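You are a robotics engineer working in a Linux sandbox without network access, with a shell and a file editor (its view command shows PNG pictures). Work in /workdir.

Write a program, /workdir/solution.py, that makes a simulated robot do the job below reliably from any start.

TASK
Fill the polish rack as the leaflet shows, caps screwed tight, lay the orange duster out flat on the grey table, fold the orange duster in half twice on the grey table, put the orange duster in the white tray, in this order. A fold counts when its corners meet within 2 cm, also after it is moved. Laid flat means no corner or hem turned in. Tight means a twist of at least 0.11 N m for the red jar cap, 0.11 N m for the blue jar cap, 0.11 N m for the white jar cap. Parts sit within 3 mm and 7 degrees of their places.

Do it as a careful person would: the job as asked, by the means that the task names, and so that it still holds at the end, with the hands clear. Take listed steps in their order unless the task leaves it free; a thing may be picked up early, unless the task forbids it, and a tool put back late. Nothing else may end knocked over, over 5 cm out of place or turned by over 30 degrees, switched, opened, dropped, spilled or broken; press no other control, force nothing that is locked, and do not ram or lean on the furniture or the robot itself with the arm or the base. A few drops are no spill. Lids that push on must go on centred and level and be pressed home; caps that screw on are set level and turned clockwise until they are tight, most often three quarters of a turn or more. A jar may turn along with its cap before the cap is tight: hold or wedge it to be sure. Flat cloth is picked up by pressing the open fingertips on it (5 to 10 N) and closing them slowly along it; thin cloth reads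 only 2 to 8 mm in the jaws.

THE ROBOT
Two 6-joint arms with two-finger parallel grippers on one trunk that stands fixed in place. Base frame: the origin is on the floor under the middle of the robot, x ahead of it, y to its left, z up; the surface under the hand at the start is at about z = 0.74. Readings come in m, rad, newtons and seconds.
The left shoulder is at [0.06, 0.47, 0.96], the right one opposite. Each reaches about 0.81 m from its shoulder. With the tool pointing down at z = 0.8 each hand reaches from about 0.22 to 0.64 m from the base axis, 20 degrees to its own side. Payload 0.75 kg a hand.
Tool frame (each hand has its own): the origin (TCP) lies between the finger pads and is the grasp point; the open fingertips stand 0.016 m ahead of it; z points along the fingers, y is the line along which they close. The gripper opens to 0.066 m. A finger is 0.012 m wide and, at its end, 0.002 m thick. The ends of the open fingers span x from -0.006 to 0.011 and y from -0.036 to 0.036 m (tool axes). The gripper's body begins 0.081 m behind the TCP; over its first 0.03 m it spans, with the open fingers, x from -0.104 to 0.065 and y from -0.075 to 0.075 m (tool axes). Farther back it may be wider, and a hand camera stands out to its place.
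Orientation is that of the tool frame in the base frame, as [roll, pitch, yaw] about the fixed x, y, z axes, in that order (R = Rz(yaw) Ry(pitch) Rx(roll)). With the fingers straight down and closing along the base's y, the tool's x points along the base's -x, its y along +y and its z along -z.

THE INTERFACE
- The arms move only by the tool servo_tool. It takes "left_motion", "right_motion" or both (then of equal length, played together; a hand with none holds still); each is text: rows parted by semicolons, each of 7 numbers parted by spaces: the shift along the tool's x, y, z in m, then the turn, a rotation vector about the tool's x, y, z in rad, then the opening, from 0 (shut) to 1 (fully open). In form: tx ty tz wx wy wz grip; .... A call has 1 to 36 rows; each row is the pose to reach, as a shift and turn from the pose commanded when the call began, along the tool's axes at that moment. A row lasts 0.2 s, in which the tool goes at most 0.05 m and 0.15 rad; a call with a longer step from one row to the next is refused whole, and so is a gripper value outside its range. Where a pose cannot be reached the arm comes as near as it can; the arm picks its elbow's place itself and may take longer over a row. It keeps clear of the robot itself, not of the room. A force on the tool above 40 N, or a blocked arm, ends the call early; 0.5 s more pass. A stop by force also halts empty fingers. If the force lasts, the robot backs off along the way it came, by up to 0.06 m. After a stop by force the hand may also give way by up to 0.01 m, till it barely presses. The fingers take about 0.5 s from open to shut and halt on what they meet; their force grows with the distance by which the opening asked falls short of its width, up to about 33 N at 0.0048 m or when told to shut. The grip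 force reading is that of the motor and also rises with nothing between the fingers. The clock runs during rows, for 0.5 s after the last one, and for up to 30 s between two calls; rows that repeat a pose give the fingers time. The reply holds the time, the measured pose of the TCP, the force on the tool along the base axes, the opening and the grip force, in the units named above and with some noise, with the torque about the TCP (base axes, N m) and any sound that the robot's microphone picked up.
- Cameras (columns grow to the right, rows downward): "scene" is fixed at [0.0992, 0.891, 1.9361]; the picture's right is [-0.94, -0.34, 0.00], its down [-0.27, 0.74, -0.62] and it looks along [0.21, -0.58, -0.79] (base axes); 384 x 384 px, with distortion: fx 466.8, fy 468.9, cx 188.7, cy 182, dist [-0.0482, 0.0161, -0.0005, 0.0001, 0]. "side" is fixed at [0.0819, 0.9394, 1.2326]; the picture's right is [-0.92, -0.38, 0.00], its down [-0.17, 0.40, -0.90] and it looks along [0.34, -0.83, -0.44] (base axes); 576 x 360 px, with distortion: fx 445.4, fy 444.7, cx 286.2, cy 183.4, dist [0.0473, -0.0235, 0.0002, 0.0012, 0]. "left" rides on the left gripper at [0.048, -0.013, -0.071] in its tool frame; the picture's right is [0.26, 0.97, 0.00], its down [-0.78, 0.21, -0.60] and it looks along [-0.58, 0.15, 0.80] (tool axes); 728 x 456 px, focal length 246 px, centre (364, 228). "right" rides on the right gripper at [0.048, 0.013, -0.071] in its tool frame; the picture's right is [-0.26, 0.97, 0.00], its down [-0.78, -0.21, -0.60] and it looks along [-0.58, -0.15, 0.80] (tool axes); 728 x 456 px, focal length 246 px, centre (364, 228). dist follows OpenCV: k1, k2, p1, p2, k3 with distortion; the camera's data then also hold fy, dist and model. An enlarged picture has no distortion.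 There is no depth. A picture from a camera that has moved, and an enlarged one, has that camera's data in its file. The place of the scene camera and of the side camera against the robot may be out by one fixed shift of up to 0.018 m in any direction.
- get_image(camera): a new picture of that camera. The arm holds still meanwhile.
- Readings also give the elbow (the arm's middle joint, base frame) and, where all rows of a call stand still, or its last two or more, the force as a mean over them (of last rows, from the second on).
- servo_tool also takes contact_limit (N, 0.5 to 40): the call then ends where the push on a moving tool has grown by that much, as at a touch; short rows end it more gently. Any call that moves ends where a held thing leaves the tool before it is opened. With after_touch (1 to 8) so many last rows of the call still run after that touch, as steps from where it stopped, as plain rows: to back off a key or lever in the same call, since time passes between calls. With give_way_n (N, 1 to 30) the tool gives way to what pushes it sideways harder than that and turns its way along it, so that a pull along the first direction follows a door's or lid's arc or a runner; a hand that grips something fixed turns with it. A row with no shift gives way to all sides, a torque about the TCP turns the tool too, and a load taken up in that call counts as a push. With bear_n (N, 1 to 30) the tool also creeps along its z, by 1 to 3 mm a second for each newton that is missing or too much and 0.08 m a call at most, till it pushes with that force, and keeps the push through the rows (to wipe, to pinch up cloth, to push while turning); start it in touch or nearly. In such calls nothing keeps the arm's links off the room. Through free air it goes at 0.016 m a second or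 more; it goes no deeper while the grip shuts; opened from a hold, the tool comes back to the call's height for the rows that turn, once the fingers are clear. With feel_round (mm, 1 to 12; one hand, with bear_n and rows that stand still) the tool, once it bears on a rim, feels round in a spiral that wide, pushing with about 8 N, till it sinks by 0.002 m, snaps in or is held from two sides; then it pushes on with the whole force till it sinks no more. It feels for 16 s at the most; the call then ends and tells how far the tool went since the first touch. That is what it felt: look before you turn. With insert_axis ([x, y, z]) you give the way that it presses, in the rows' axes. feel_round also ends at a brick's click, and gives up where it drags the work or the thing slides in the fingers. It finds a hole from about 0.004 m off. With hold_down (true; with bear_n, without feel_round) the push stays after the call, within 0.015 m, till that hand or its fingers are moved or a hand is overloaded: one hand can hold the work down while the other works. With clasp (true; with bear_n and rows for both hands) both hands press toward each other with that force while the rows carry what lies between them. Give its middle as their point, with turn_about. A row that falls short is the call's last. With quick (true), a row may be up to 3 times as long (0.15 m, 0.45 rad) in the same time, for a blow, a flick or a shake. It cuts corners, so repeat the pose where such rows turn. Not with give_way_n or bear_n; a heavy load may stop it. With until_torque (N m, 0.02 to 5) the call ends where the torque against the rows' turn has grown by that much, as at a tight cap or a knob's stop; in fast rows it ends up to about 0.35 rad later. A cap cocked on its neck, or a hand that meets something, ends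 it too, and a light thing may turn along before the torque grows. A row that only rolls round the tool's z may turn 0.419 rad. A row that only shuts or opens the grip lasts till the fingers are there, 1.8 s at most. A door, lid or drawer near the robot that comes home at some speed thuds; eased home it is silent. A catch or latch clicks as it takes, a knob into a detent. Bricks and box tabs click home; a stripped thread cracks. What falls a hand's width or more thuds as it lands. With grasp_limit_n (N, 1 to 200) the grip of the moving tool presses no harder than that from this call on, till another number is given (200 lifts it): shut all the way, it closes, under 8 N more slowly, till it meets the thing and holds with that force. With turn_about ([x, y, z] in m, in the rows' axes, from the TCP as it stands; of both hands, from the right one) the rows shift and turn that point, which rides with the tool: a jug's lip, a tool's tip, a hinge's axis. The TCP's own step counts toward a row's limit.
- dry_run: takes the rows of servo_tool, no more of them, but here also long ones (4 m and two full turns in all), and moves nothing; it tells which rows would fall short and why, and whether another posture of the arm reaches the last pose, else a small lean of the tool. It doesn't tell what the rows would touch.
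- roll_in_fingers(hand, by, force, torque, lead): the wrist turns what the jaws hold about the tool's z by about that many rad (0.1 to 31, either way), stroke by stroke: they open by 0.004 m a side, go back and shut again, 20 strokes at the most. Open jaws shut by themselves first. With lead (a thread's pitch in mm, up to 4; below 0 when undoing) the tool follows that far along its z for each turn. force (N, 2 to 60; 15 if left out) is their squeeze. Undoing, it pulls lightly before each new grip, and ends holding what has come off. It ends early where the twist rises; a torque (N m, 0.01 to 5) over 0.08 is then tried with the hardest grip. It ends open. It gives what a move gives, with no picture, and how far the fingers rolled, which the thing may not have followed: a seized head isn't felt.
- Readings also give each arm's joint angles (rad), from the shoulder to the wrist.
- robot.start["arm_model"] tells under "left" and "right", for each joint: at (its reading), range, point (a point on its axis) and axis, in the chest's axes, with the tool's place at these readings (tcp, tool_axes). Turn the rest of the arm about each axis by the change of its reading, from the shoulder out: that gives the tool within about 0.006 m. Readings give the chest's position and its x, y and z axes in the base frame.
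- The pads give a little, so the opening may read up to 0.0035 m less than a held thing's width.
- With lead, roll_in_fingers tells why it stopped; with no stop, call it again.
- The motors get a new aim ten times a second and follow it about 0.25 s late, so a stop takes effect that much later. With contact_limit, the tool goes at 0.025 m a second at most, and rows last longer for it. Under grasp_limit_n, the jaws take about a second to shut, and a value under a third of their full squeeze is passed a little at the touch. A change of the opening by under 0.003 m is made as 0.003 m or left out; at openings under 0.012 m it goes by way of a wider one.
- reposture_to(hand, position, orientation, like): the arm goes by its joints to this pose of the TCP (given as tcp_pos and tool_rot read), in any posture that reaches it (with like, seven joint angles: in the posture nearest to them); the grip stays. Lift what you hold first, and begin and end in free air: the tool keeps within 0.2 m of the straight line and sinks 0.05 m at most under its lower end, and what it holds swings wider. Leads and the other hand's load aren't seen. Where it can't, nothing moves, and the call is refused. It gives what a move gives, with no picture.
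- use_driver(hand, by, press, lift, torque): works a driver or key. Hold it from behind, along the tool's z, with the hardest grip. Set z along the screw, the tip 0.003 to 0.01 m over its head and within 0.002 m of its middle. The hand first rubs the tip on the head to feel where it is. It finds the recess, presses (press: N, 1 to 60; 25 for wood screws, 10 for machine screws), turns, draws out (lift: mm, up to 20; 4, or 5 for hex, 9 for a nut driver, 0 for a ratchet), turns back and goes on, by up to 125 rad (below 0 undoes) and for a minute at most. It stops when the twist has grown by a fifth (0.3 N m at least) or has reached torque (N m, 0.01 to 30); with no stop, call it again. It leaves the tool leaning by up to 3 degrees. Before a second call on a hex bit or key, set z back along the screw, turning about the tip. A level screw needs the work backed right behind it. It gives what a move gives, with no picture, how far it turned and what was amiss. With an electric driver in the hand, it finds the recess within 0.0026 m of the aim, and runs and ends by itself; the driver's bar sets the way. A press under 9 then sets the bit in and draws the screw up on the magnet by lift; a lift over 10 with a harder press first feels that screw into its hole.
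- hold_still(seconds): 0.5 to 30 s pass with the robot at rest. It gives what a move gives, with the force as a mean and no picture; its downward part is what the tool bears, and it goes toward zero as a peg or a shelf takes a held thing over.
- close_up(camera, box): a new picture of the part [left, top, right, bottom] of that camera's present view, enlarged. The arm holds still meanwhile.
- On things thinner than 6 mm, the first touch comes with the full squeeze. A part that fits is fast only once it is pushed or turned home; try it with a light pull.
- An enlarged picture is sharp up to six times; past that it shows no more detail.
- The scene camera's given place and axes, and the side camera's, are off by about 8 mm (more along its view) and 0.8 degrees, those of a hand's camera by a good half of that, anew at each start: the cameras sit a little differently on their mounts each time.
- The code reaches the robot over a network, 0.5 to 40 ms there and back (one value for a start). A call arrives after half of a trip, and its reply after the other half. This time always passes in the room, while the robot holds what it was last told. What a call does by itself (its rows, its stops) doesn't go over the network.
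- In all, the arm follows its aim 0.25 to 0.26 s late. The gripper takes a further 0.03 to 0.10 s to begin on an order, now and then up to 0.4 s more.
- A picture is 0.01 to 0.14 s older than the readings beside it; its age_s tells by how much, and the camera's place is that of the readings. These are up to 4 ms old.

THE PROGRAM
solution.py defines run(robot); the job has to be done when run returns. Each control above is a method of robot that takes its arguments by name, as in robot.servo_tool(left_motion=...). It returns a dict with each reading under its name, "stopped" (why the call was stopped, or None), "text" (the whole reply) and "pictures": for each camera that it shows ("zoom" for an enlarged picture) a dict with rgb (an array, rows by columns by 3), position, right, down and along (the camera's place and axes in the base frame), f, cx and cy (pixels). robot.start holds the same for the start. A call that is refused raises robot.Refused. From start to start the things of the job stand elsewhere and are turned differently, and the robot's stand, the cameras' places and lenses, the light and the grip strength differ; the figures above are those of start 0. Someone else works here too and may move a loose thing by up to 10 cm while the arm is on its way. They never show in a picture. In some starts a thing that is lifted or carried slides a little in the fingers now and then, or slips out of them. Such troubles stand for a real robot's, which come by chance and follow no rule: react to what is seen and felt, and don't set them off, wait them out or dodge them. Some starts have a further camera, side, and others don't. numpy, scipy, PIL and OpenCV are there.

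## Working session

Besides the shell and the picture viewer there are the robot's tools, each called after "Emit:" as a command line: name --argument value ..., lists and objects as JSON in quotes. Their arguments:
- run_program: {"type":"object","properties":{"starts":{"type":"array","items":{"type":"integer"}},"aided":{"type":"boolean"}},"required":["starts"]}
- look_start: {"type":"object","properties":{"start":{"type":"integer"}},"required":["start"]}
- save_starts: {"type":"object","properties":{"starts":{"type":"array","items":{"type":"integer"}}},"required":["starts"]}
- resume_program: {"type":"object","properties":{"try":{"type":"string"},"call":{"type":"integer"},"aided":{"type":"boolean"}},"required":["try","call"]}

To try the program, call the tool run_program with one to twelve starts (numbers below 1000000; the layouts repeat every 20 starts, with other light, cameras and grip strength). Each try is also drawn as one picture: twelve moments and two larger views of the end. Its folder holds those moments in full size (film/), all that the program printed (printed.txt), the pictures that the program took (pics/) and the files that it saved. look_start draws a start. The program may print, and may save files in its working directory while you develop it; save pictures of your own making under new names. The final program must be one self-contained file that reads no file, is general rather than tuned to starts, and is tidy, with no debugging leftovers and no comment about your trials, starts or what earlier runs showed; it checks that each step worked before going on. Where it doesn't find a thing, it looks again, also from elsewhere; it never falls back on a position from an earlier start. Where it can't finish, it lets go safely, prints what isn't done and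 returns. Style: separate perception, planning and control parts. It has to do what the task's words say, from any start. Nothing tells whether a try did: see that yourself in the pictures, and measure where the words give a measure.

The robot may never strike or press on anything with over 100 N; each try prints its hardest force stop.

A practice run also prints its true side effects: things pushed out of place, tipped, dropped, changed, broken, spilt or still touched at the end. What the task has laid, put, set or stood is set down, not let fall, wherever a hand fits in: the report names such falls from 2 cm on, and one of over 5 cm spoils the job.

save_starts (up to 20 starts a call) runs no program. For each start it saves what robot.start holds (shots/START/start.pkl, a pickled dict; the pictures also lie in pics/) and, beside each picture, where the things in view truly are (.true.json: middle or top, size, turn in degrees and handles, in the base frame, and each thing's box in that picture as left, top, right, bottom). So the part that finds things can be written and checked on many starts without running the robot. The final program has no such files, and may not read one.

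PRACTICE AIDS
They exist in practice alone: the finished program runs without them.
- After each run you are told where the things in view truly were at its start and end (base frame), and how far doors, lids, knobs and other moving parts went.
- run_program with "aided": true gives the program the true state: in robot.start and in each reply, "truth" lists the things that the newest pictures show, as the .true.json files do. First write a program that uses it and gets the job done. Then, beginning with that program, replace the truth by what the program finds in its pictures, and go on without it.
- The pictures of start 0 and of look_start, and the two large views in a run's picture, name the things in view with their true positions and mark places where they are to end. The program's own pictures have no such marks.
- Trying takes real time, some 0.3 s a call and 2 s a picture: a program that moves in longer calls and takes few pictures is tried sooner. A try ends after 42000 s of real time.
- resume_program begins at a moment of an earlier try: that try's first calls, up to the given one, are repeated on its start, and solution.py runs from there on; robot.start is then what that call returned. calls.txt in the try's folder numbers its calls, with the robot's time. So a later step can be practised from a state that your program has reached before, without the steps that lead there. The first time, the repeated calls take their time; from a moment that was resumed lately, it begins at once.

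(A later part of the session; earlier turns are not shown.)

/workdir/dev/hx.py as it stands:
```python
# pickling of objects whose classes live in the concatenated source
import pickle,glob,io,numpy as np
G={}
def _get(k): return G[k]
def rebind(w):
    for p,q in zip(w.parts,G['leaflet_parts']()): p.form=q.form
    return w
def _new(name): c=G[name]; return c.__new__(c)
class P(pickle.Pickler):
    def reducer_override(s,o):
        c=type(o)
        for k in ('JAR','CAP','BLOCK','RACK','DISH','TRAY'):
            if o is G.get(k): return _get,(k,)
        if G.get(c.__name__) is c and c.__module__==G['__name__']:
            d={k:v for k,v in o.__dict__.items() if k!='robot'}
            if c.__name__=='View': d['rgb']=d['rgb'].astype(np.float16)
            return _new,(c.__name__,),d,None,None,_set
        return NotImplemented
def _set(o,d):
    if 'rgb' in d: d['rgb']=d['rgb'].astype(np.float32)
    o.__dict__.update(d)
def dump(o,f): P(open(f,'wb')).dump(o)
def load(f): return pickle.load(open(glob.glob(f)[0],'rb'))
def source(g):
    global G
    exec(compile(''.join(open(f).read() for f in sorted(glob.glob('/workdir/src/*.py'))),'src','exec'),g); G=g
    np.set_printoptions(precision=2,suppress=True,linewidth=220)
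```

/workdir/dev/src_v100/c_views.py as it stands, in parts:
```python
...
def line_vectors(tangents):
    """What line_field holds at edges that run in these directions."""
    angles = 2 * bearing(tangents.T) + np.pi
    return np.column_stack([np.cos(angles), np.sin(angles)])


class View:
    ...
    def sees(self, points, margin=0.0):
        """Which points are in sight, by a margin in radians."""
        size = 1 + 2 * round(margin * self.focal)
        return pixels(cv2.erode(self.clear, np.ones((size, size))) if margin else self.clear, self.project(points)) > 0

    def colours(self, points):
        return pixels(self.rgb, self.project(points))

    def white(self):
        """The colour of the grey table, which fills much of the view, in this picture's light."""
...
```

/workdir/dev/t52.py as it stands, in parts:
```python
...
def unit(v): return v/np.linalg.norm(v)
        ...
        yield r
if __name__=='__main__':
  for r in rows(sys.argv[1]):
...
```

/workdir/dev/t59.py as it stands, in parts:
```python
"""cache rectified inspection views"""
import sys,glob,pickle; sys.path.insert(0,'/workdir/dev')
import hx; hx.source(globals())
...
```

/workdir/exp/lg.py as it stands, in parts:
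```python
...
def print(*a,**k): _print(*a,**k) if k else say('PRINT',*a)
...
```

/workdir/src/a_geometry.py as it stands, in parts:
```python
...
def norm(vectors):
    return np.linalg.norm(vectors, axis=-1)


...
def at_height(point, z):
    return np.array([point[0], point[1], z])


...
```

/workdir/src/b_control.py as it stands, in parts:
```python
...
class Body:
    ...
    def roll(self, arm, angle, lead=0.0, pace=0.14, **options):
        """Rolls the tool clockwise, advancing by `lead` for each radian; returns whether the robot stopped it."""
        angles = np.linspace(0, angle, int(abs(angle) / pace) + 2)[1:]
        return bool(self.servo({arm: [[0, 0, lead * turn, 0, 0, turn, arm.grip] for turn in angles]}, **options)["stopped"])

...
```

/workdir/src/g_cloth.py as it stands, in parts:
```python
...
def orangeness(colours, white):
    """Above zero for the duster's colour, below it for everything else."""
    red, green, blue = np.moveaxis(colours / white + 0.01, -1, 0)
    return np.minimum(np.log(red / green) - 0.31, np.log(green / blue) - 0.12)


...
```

View /workdir/view/m.png

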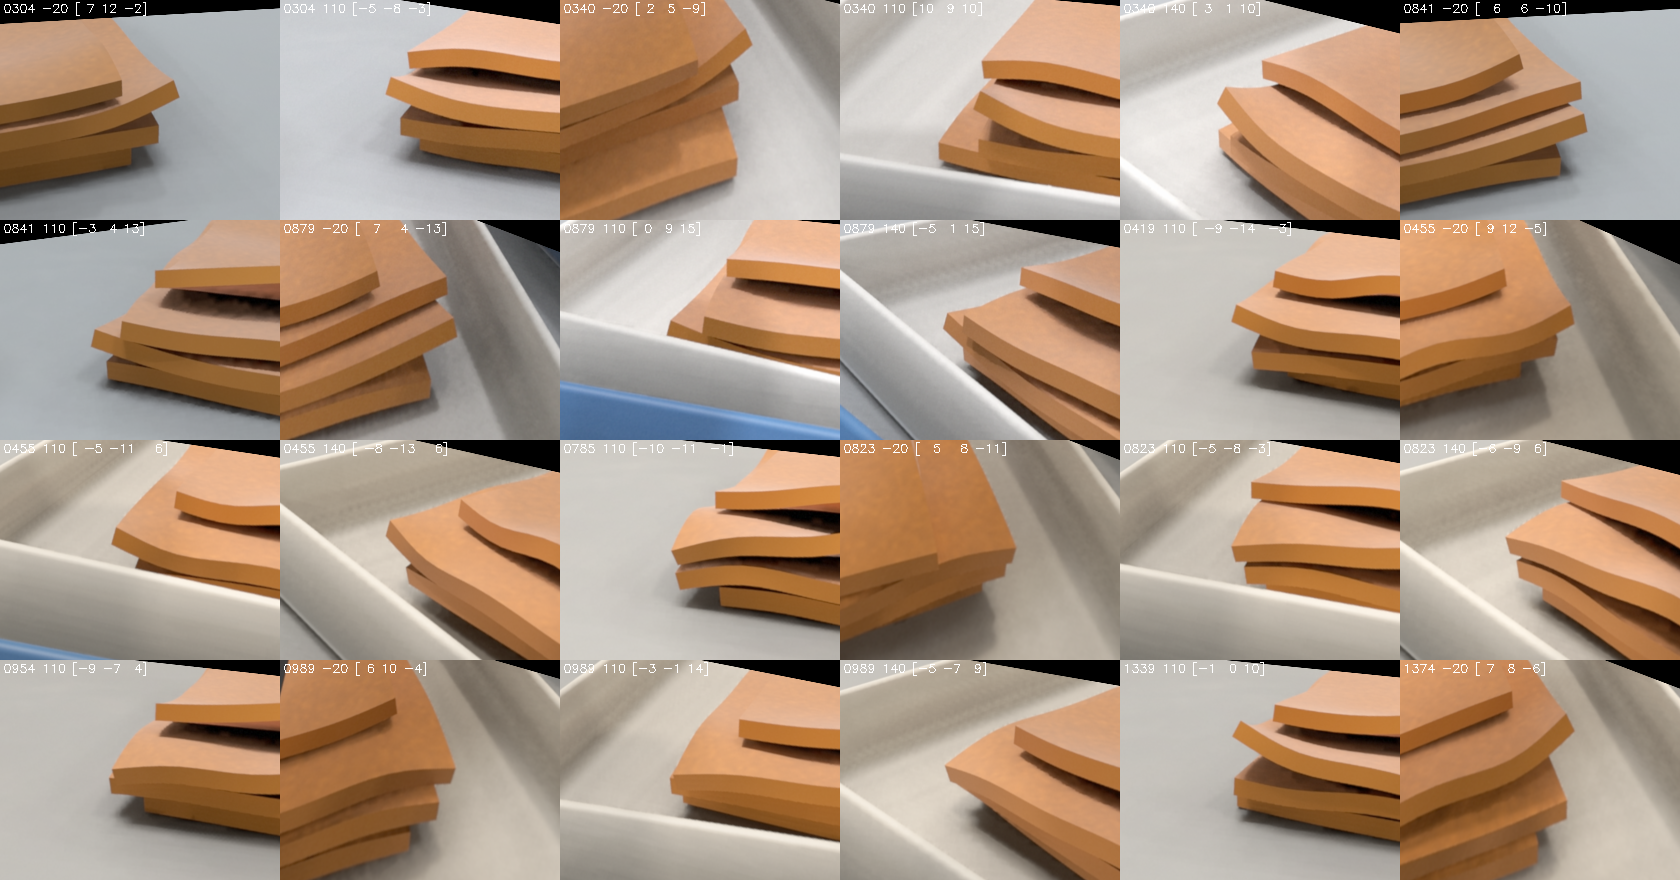

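```bash
cd /workdir && cat > dev/t60.py <<'E'
"""hem-end detector on the inspection views"""
import sys,glob,pickle,os; sys.path.insert(0,'/workdir/dev')
import hx; hx.source(globals())
CELL=.00025
def cache():
    out=[]
    for f in sorted(glob.glob('/workdir/runs/11[0-9]*/v/*.ins')):
        V,C,c,t,stage=hx.load(f)
        if C is None: continue
        for p,v in V:
            n=unit(at_height(v.eye-c,0)); u=np.cross(Z,n)*(1 if p<45 else -1)
            U,Zs=np.meshgrid(np.arange(-.04,.03,CELL),np.arange(.035,-.03,-CELL)); P=c+U[...,None]*u+Zs[...,None]*Z
            # true corners on this plane, after shifting them so that the outermost one is at c
            o=np.cross(Z,t); k=np.argmax(C@(t+o)); D=C+at_height(c-C[k],0)+.003*(t+o); r=D-v.eye; Q=v.eye+r*(((c-v.eye)@n)/(r@n))[:,None]
            out.append(dict(name=f[14:17]+f[23:26]+':'+f[-9:-5],stage=stage,phi=p,im=(v.colours(P)/v.white()).astype(np.float16),seen=v.sees(P),true=np.c_[((Q-c)@u+.04)/CELL,(.035-(Q-c)[:,2])/CELL],C=C,u=u,elev=np.arcsin(unit(v.eye-c)[2])))
    pickle.dump(out,open('/workdir/dev/ins.pkl','wb'))
if not os.path.exists('/workdir/dev/ins.pkl'): cache()
DATA=pickle.load(open('/workdir/dev/ins.pkl','rb'))
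def ray_support(field,angle,near,far):
    """mean agreement of the edges with a ray that leaves each cell; angle anticlockwise from the right"""
    k=np.zeros((41,41),np.float32); d=np.array([np.cos(angle),-np.sin(angle)])
    for s in np.arange(near,far,.25): 
        x,y=20+s*d; i,j=int(y),int(x); a,b=y-i,x-j; k[i:i+2,j:j+2]+=np.outer([1-a,a],[1-b,b])
    return cv2.filter2D(field@line_vectors(d[None])[0].astype(np.float32),-1,k/k.sum())
def ends(im,seen,EPS=.0004,TH=.5):
    shades=np.log(cv2.GaussianBlur(im.astype(np.float32),(0,0),.8)+.05); sl=(cv2.Sobel(shades,-1,1,0)+1j*cv2.Sobel(shades,-1,0,1))/8
    power=(abs(sl)**2).mean(2); lines=(sl**2).mean(2)/(.5*power+.5*cv2.dilate(power,np.ones((3,3)))+EPS*.25); field=np.dstack([lines.real,lines.imag]).astype(np.float32)
    orange=(orangeness(im.astype(np.float32),1.)>0)&(im[...,0]>.25)
    best=np.zeros(seen.shape); arg=np.zeros(seen.shape)
    H={a:np.minimum(ray_support(field,np.radians(a),3,9),ray_support(field,np.radians(a),9,17)) for a in range(140,236,10)}
    for a in range(60,131,10):
        v=np.minimum(ray_support(field,np.radians(a),2.5,6),ray_support(field,np.radians(a),6,10)); h=np.max([H[b] for b in H if 70<=b-a<=120],axis=0)
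        mid=np.radians(a+48); inside=np.roll(orange,(round(7*np.sin(mid)),-round(7*np.cos(mid))),(0,1))
        s=np.minimum(v,h+.1)*inside*(1-.25*((a-92)/40)**2); arg[s>best]=a; best=np.maximum(best,s)
    best*=cv2.erode(seen.astype(np.uint8),np.ones((21,21)))
    ys,xs=np.nonzero((best==cv2.dilate(best,np.ones((15,15))))&(best>TH)); a=np.radians(arg[ys,xs])
    return np.c_[xs+8*np.cos(a),ys-8*np.sin(a),best[ys,xs]]
def match(E,T):
    """offset that best pairs detections with the true corners"""
    best=(-1,None,None)
    for e in E:
        for t in T:
            d=e[:2]-t
            if abs(d[0])>40 or abs(d[1])>50: continue
            dist=np.linalg.norm((E[None,:,:2]-(T+d)[:,None])/[8,10],axis=2); s=np.maximum(1.3-dist.min(1),0).sum()
            if s>best[0]: best=(s,d,dist)
    return best[1:]
if __name__=='__main__':
    from collections import defaultdict
    stats=defaultdict(list); ims=[]; show=sys.argv[1].split(',')
    for d in DATA:
        E=ends(d['im'],d['seen'],TH=float(sys.argv[2])); off,dist=match(E,d['true'])
        found=np.zeros(4) if off is None else dist.min(1)<1; false=len(E) if off is None else (dist.min(0)>=1).sum()
        stats[d['stage'],d['phi']].append([*found,false])
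        if d['stage']==show[0] and str(d['phi']) in show[1:] and (found.sum()<4 or false):
            im=np.ascontiguousarray((255*np.clip(d['im'].astype(float)*.7,0,1)**.7).astype(np.uint8)[...,::-1])
            for t in d['true']+(0 if off is None else off): cv2.circle(im,tuple(t.astype(int)),2,(255,0,0),-1)
            for e in E: cv2.circle(im,tuple(e[:2].astype(int)),6,(0,255,0)); cv2.putText(im,'%d'%(e[2]*100),tuple(e[:2].astype(int)+[8,4]),0,.35,(0,0,0))
            cv2.putText(im,'%s %d'%(d['name'],d['phi']),(3,12),0,.4,(255,255,255)); ims.append(im)
    for k in sorted(stats):
        if len(stats[k])>2: print(k,len(stats[k]),np.mean(stats[k],0))
    print(len(ims)); ims=ims[:18]
    while len(ims)%6: ims.append(ims[0]*0)
    cv2.imwrite('/workdir/view/m.png',np.vstack([np.hstack(ims[i:i+6]) for i in range(0,len(ims),6)]))
E
python dev/t60.py shove,-20,110 0.4
```

```text
('shove', -20) 15 [0.6  0.93 1.   0.93 6.53]
('shove', 20) 44 [ 0.89  0.98  0.98  0.98 10.39]
('shove', 50) 35 [0.94 1.   0.86 1.   2.8 ]
('shove', 70) 9 [0.89 1.   1.   1.   5.78]
('shove', 110) 44 [0.98 0.93 0.98 1.   4.2 ]
('tow', -20) 23 [0.91 1.   0.96 0.91 9.78]
('tow', 20) 27 [1.   1.   1.   1.   7.56]
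('tow', 50) 16 [0.62 0.81 0.94 0.88 4.44]
('tow', 110) 27 [0.48 0.74 0.85 0.96 4.33]
('tow', 140) 9 [0.44 0.89 0.89 1.   2.33]
59
```

View /workdir/view/m.png

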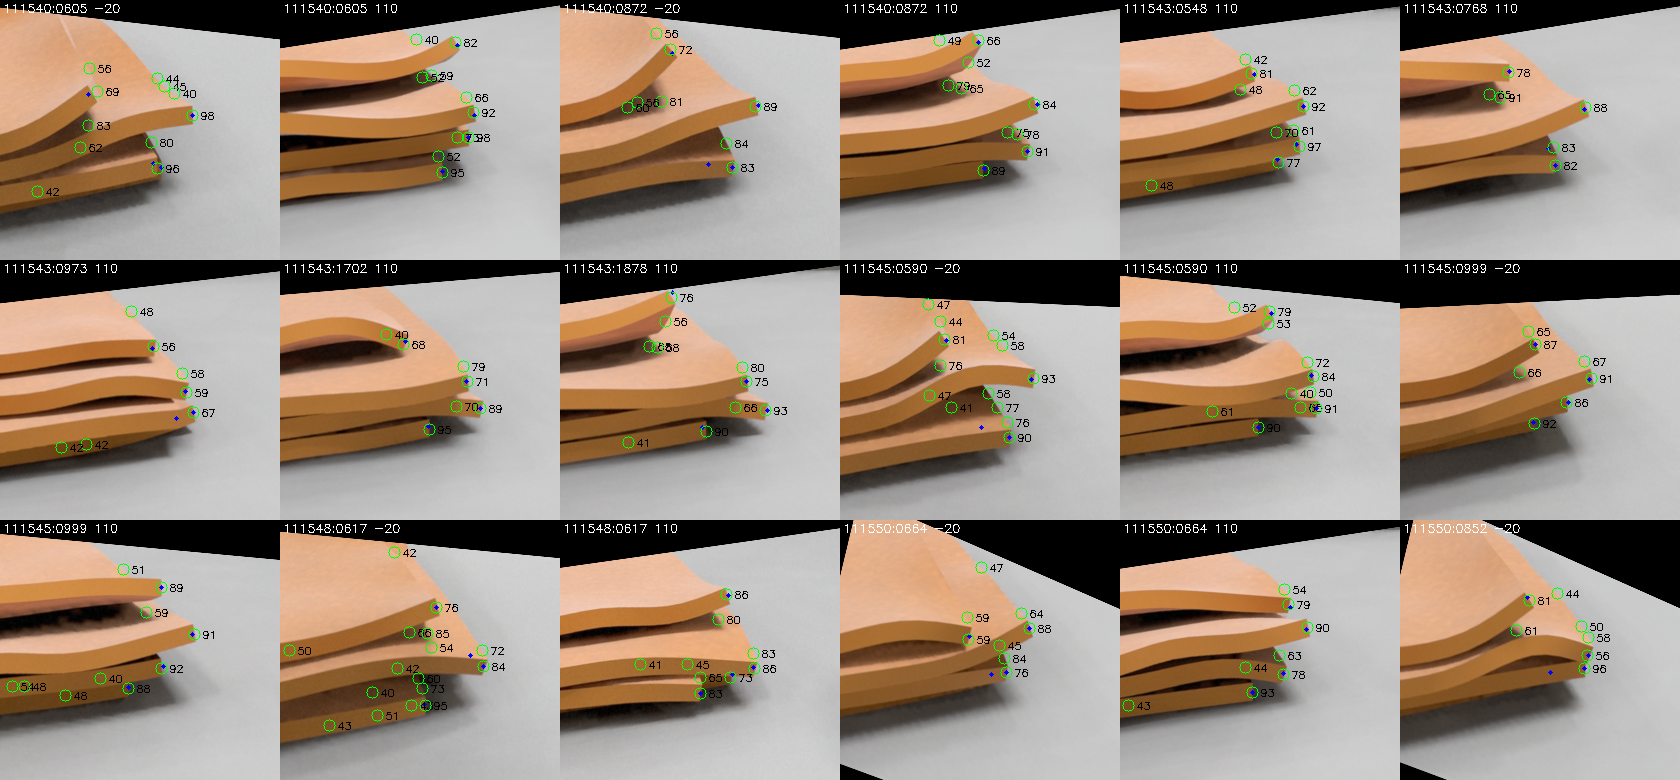

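```bash
cd /workdir && ls && wc -l src/*.py && cat dev/t60.py
```

```text
build.py
dev
exp
l.sh
lc.sh
o.sh
pics
runs
shots
solution.py
src
start0
view
   134 src/a_geometry.py
   282 src/b_control.py
   294 src/c_views.py
    76 src/d_rack.py
   157 src/e_parts.py
    51 src/f_table.py
   141 src/g_cloth.py
    75 src/h_plan.py
   123 src/i_grips.py
   141 src/i_hands.py
   117 src/i_ways.py
    82 src/j_job.py
   280 src/k_rack_job.py
   401 src/l_cloth_job.py
    19 src/m_run.py
  2373 total
"""hem-end detector on the inspection views"""
import sys,glob,pickle,os; sys.path.insert(0,'/workdir/dev')
import hx; hx.source(globals())
CELL=.00025
def cache():
    out=[]
    for f in sorted(glob.glob('/workdir/runs/11[0-9]*/v/*.ins')):
        V,C,c,t,stage=hx.load(f)
        if C is None: continue
        for p,v in V:
            n=unit(at_height(v.eye-c,0)); u=np.cross(Z,n)*(1 if p<45 else -1)
            U,Zs=np.meshgrid(np.arange(-.04,.03,CELL),np.arange(.035,-.03,-CELL)); P=c+U[...,None]*u+Zs[...,None]*Z
            # true corners on this plane, after shifting them so that the outermost one is at c
            o=np.cross(Z,t); k=np.argmax(C@(t+o)); D=C+at_height(c-C[k],0)+.003*(t+o); r=D-v.eye; Q=v.eye+r*(((c-v.eye)@n)/(r@n))[:,None]
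            out.append(dict(name=f[14:17]+f[23:26]+':'+f[-9:-5],stage=stage,phi=p,im=(v.colours(P)/v.white()).astype(np.float16),seen=v.sees(P),true=np.c_[((Q-c)@u+.04)/CELL,(.035-(Q-c)[:,2])/CELL],C=C,u=u,elev=np.arcsin(unit(v.eye-c)[2])))
    pickle.dump(out,open('/workdir/dev/ins.pkl','wb'))
if not os.path.exists('/workdir/dev/ins.pkl'): cache()
DATA=pickle.load(open('/workdir/dev/ins.pkl','rb'))
def ray_support(field,angle,near,far):
    """mean agreement of the edges with a ray that leaves each cell; angle anticlockwise from the right"""
    k=np.zeros((41,41),np.float32); d=np.array([np.cos(angle),-np.sin(angle)])
    for s in np.arange(near,far,.25): 
        x,y=20+s*d; i,j=int(y),int(x); a,b=y-i,x-j; k[i:i+2,j:j+2]+=np.outer([1-a,a],[1-b,b])
    return cv2.filter2D(field@line_vectors(d[None])[0].astype(np.float32),-1,k/k.sum())
def ends(im,seen,EPS=.0004,TH=.5):
    shades=np.log(cv2.GaussianBlur(im.astype(np.float32),(0,0),.8)+.05); sl=(cv2.Sobel(shades,-1,1,0)+1j*cv2.Sobel(shades,-1,0,1))/8
    power=(abs(sl)**2).mean(2); lines=(sl**2).mean(2)/(.5*power+.5*cv2.dilate(power,np.ones((3,3)))+EPS*.25); field=np.dstack([lines.real,lines.imag]).astype(np.float32)
    orange=(orangeness(im.astype(np.float32),1.)>0)&(im[...,0]>.25)
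    best=np.zeros(seen.shape); arg=np.zeros(seen.shape)
    H={a:np.minimum(ray_support(field,np.radians(a),3,9),ray_support(field,np.radians(a),9,17)) for a in range(140,236,10)}
    for a in range(60,131,10):
        v=np.minimum(ray_support(field,np.radians(a),2.5,6),ray_support(field,np.radians(a),6,10)); h=np.max([H[b] for b in H if 70<=b-a<=120],axis=0)
        mid=np.radians(a+48); inside=np.roll(orange,(round(7*np.sin(mid)),-round(7*np.cos(mid))),(0,1))
        s=np.minimum(v,h+.1)*inside*(1-.25*((a-92)/40)**2); arg[s>best]=a; best=np.maximum(best,s)
    best*=cv2.erode(seen.astype(np.uint8),np.ones((21,21)))
    ys,xs=np.nonzero((best==cv2.dilate(best,np.ones((15,15))))&(best>TH)); a=np.radians(arg[ys,xs])
    return np.c_[xs+8*np.cos(a),ys-8*np.sin(a),best[ys,xs]]
def match(E,T):
    """offset that best pairs detections with the true corners"""
    best=(-1,None,None)
    for e in E:
        for t in T:
            d=e[:2]-t
            if abs(d[0])>40 or abs(d[1])>50: continue
            dist=np.linalg.norm((E[None,:,:2]-(T+d)[:,None])/[8,10],axis=2); s=np.maximum(1.3-dist.min(1),0).sum()
            if s>best[0]: best=(s,d,dist)
    return best[1:]
if __name__=='__main__':
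    from collections import defaultdict
    stats=defaultdict(list); ims=[]; show=sys.argv[1].split(',')
    for d in DATA:
        E=ends(d['im'],d['seen'],TH=float(sys.argv[2])); off,dist=match(E,d['true'])
        found=np.zeros(4) if off is None else dist.min(1)<1; false=len(E) if off is None else (dist.min(0)>=1).sum()
        stats[d['stage'],d['phi']].append([*found,false])
        if d['stage']==show[0] and str(d['phi']) in show[1:] and (found.sum()<4 or false):
            im=np.ascontiguousarray((255*np.clip(d['im'].astype(float)*.7,0,1)**.7).astype(np.uint8)[...,::-1])
            for t in d['true']+(0 if off is None else off): cv2.circle(im,tuple(t.astype(int)),2,(255,0,0),-1)
            for e in E: cv2.circle(im,tuple(e[:2].astype(int)),6,(0,255,0)); cv2.putText(im,'%d'%(e[2]*100),tuple(e[:2].astype(int)+[8,4]),0,.35,(0,0,0))
            cv2.putText(im,'%s %d'%(d['name'],d['phi']),(3,12),0,.4,(255,255,255)); ims.append(im)
    for k in sorted(stats):
        if len(stats[k])>2: print(k,len(stats[k]),np.mean(stats[k],0))
    print(len(ims)); ims=ims[:18]
    while len(ims)%6: ims.append(ims[0]*0)
    cv2.imwrite('/workdir/view/m.png',np.vstack([np.hstack(ims[i:i+6]) for i in range(0,len(ims),6)]))
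```

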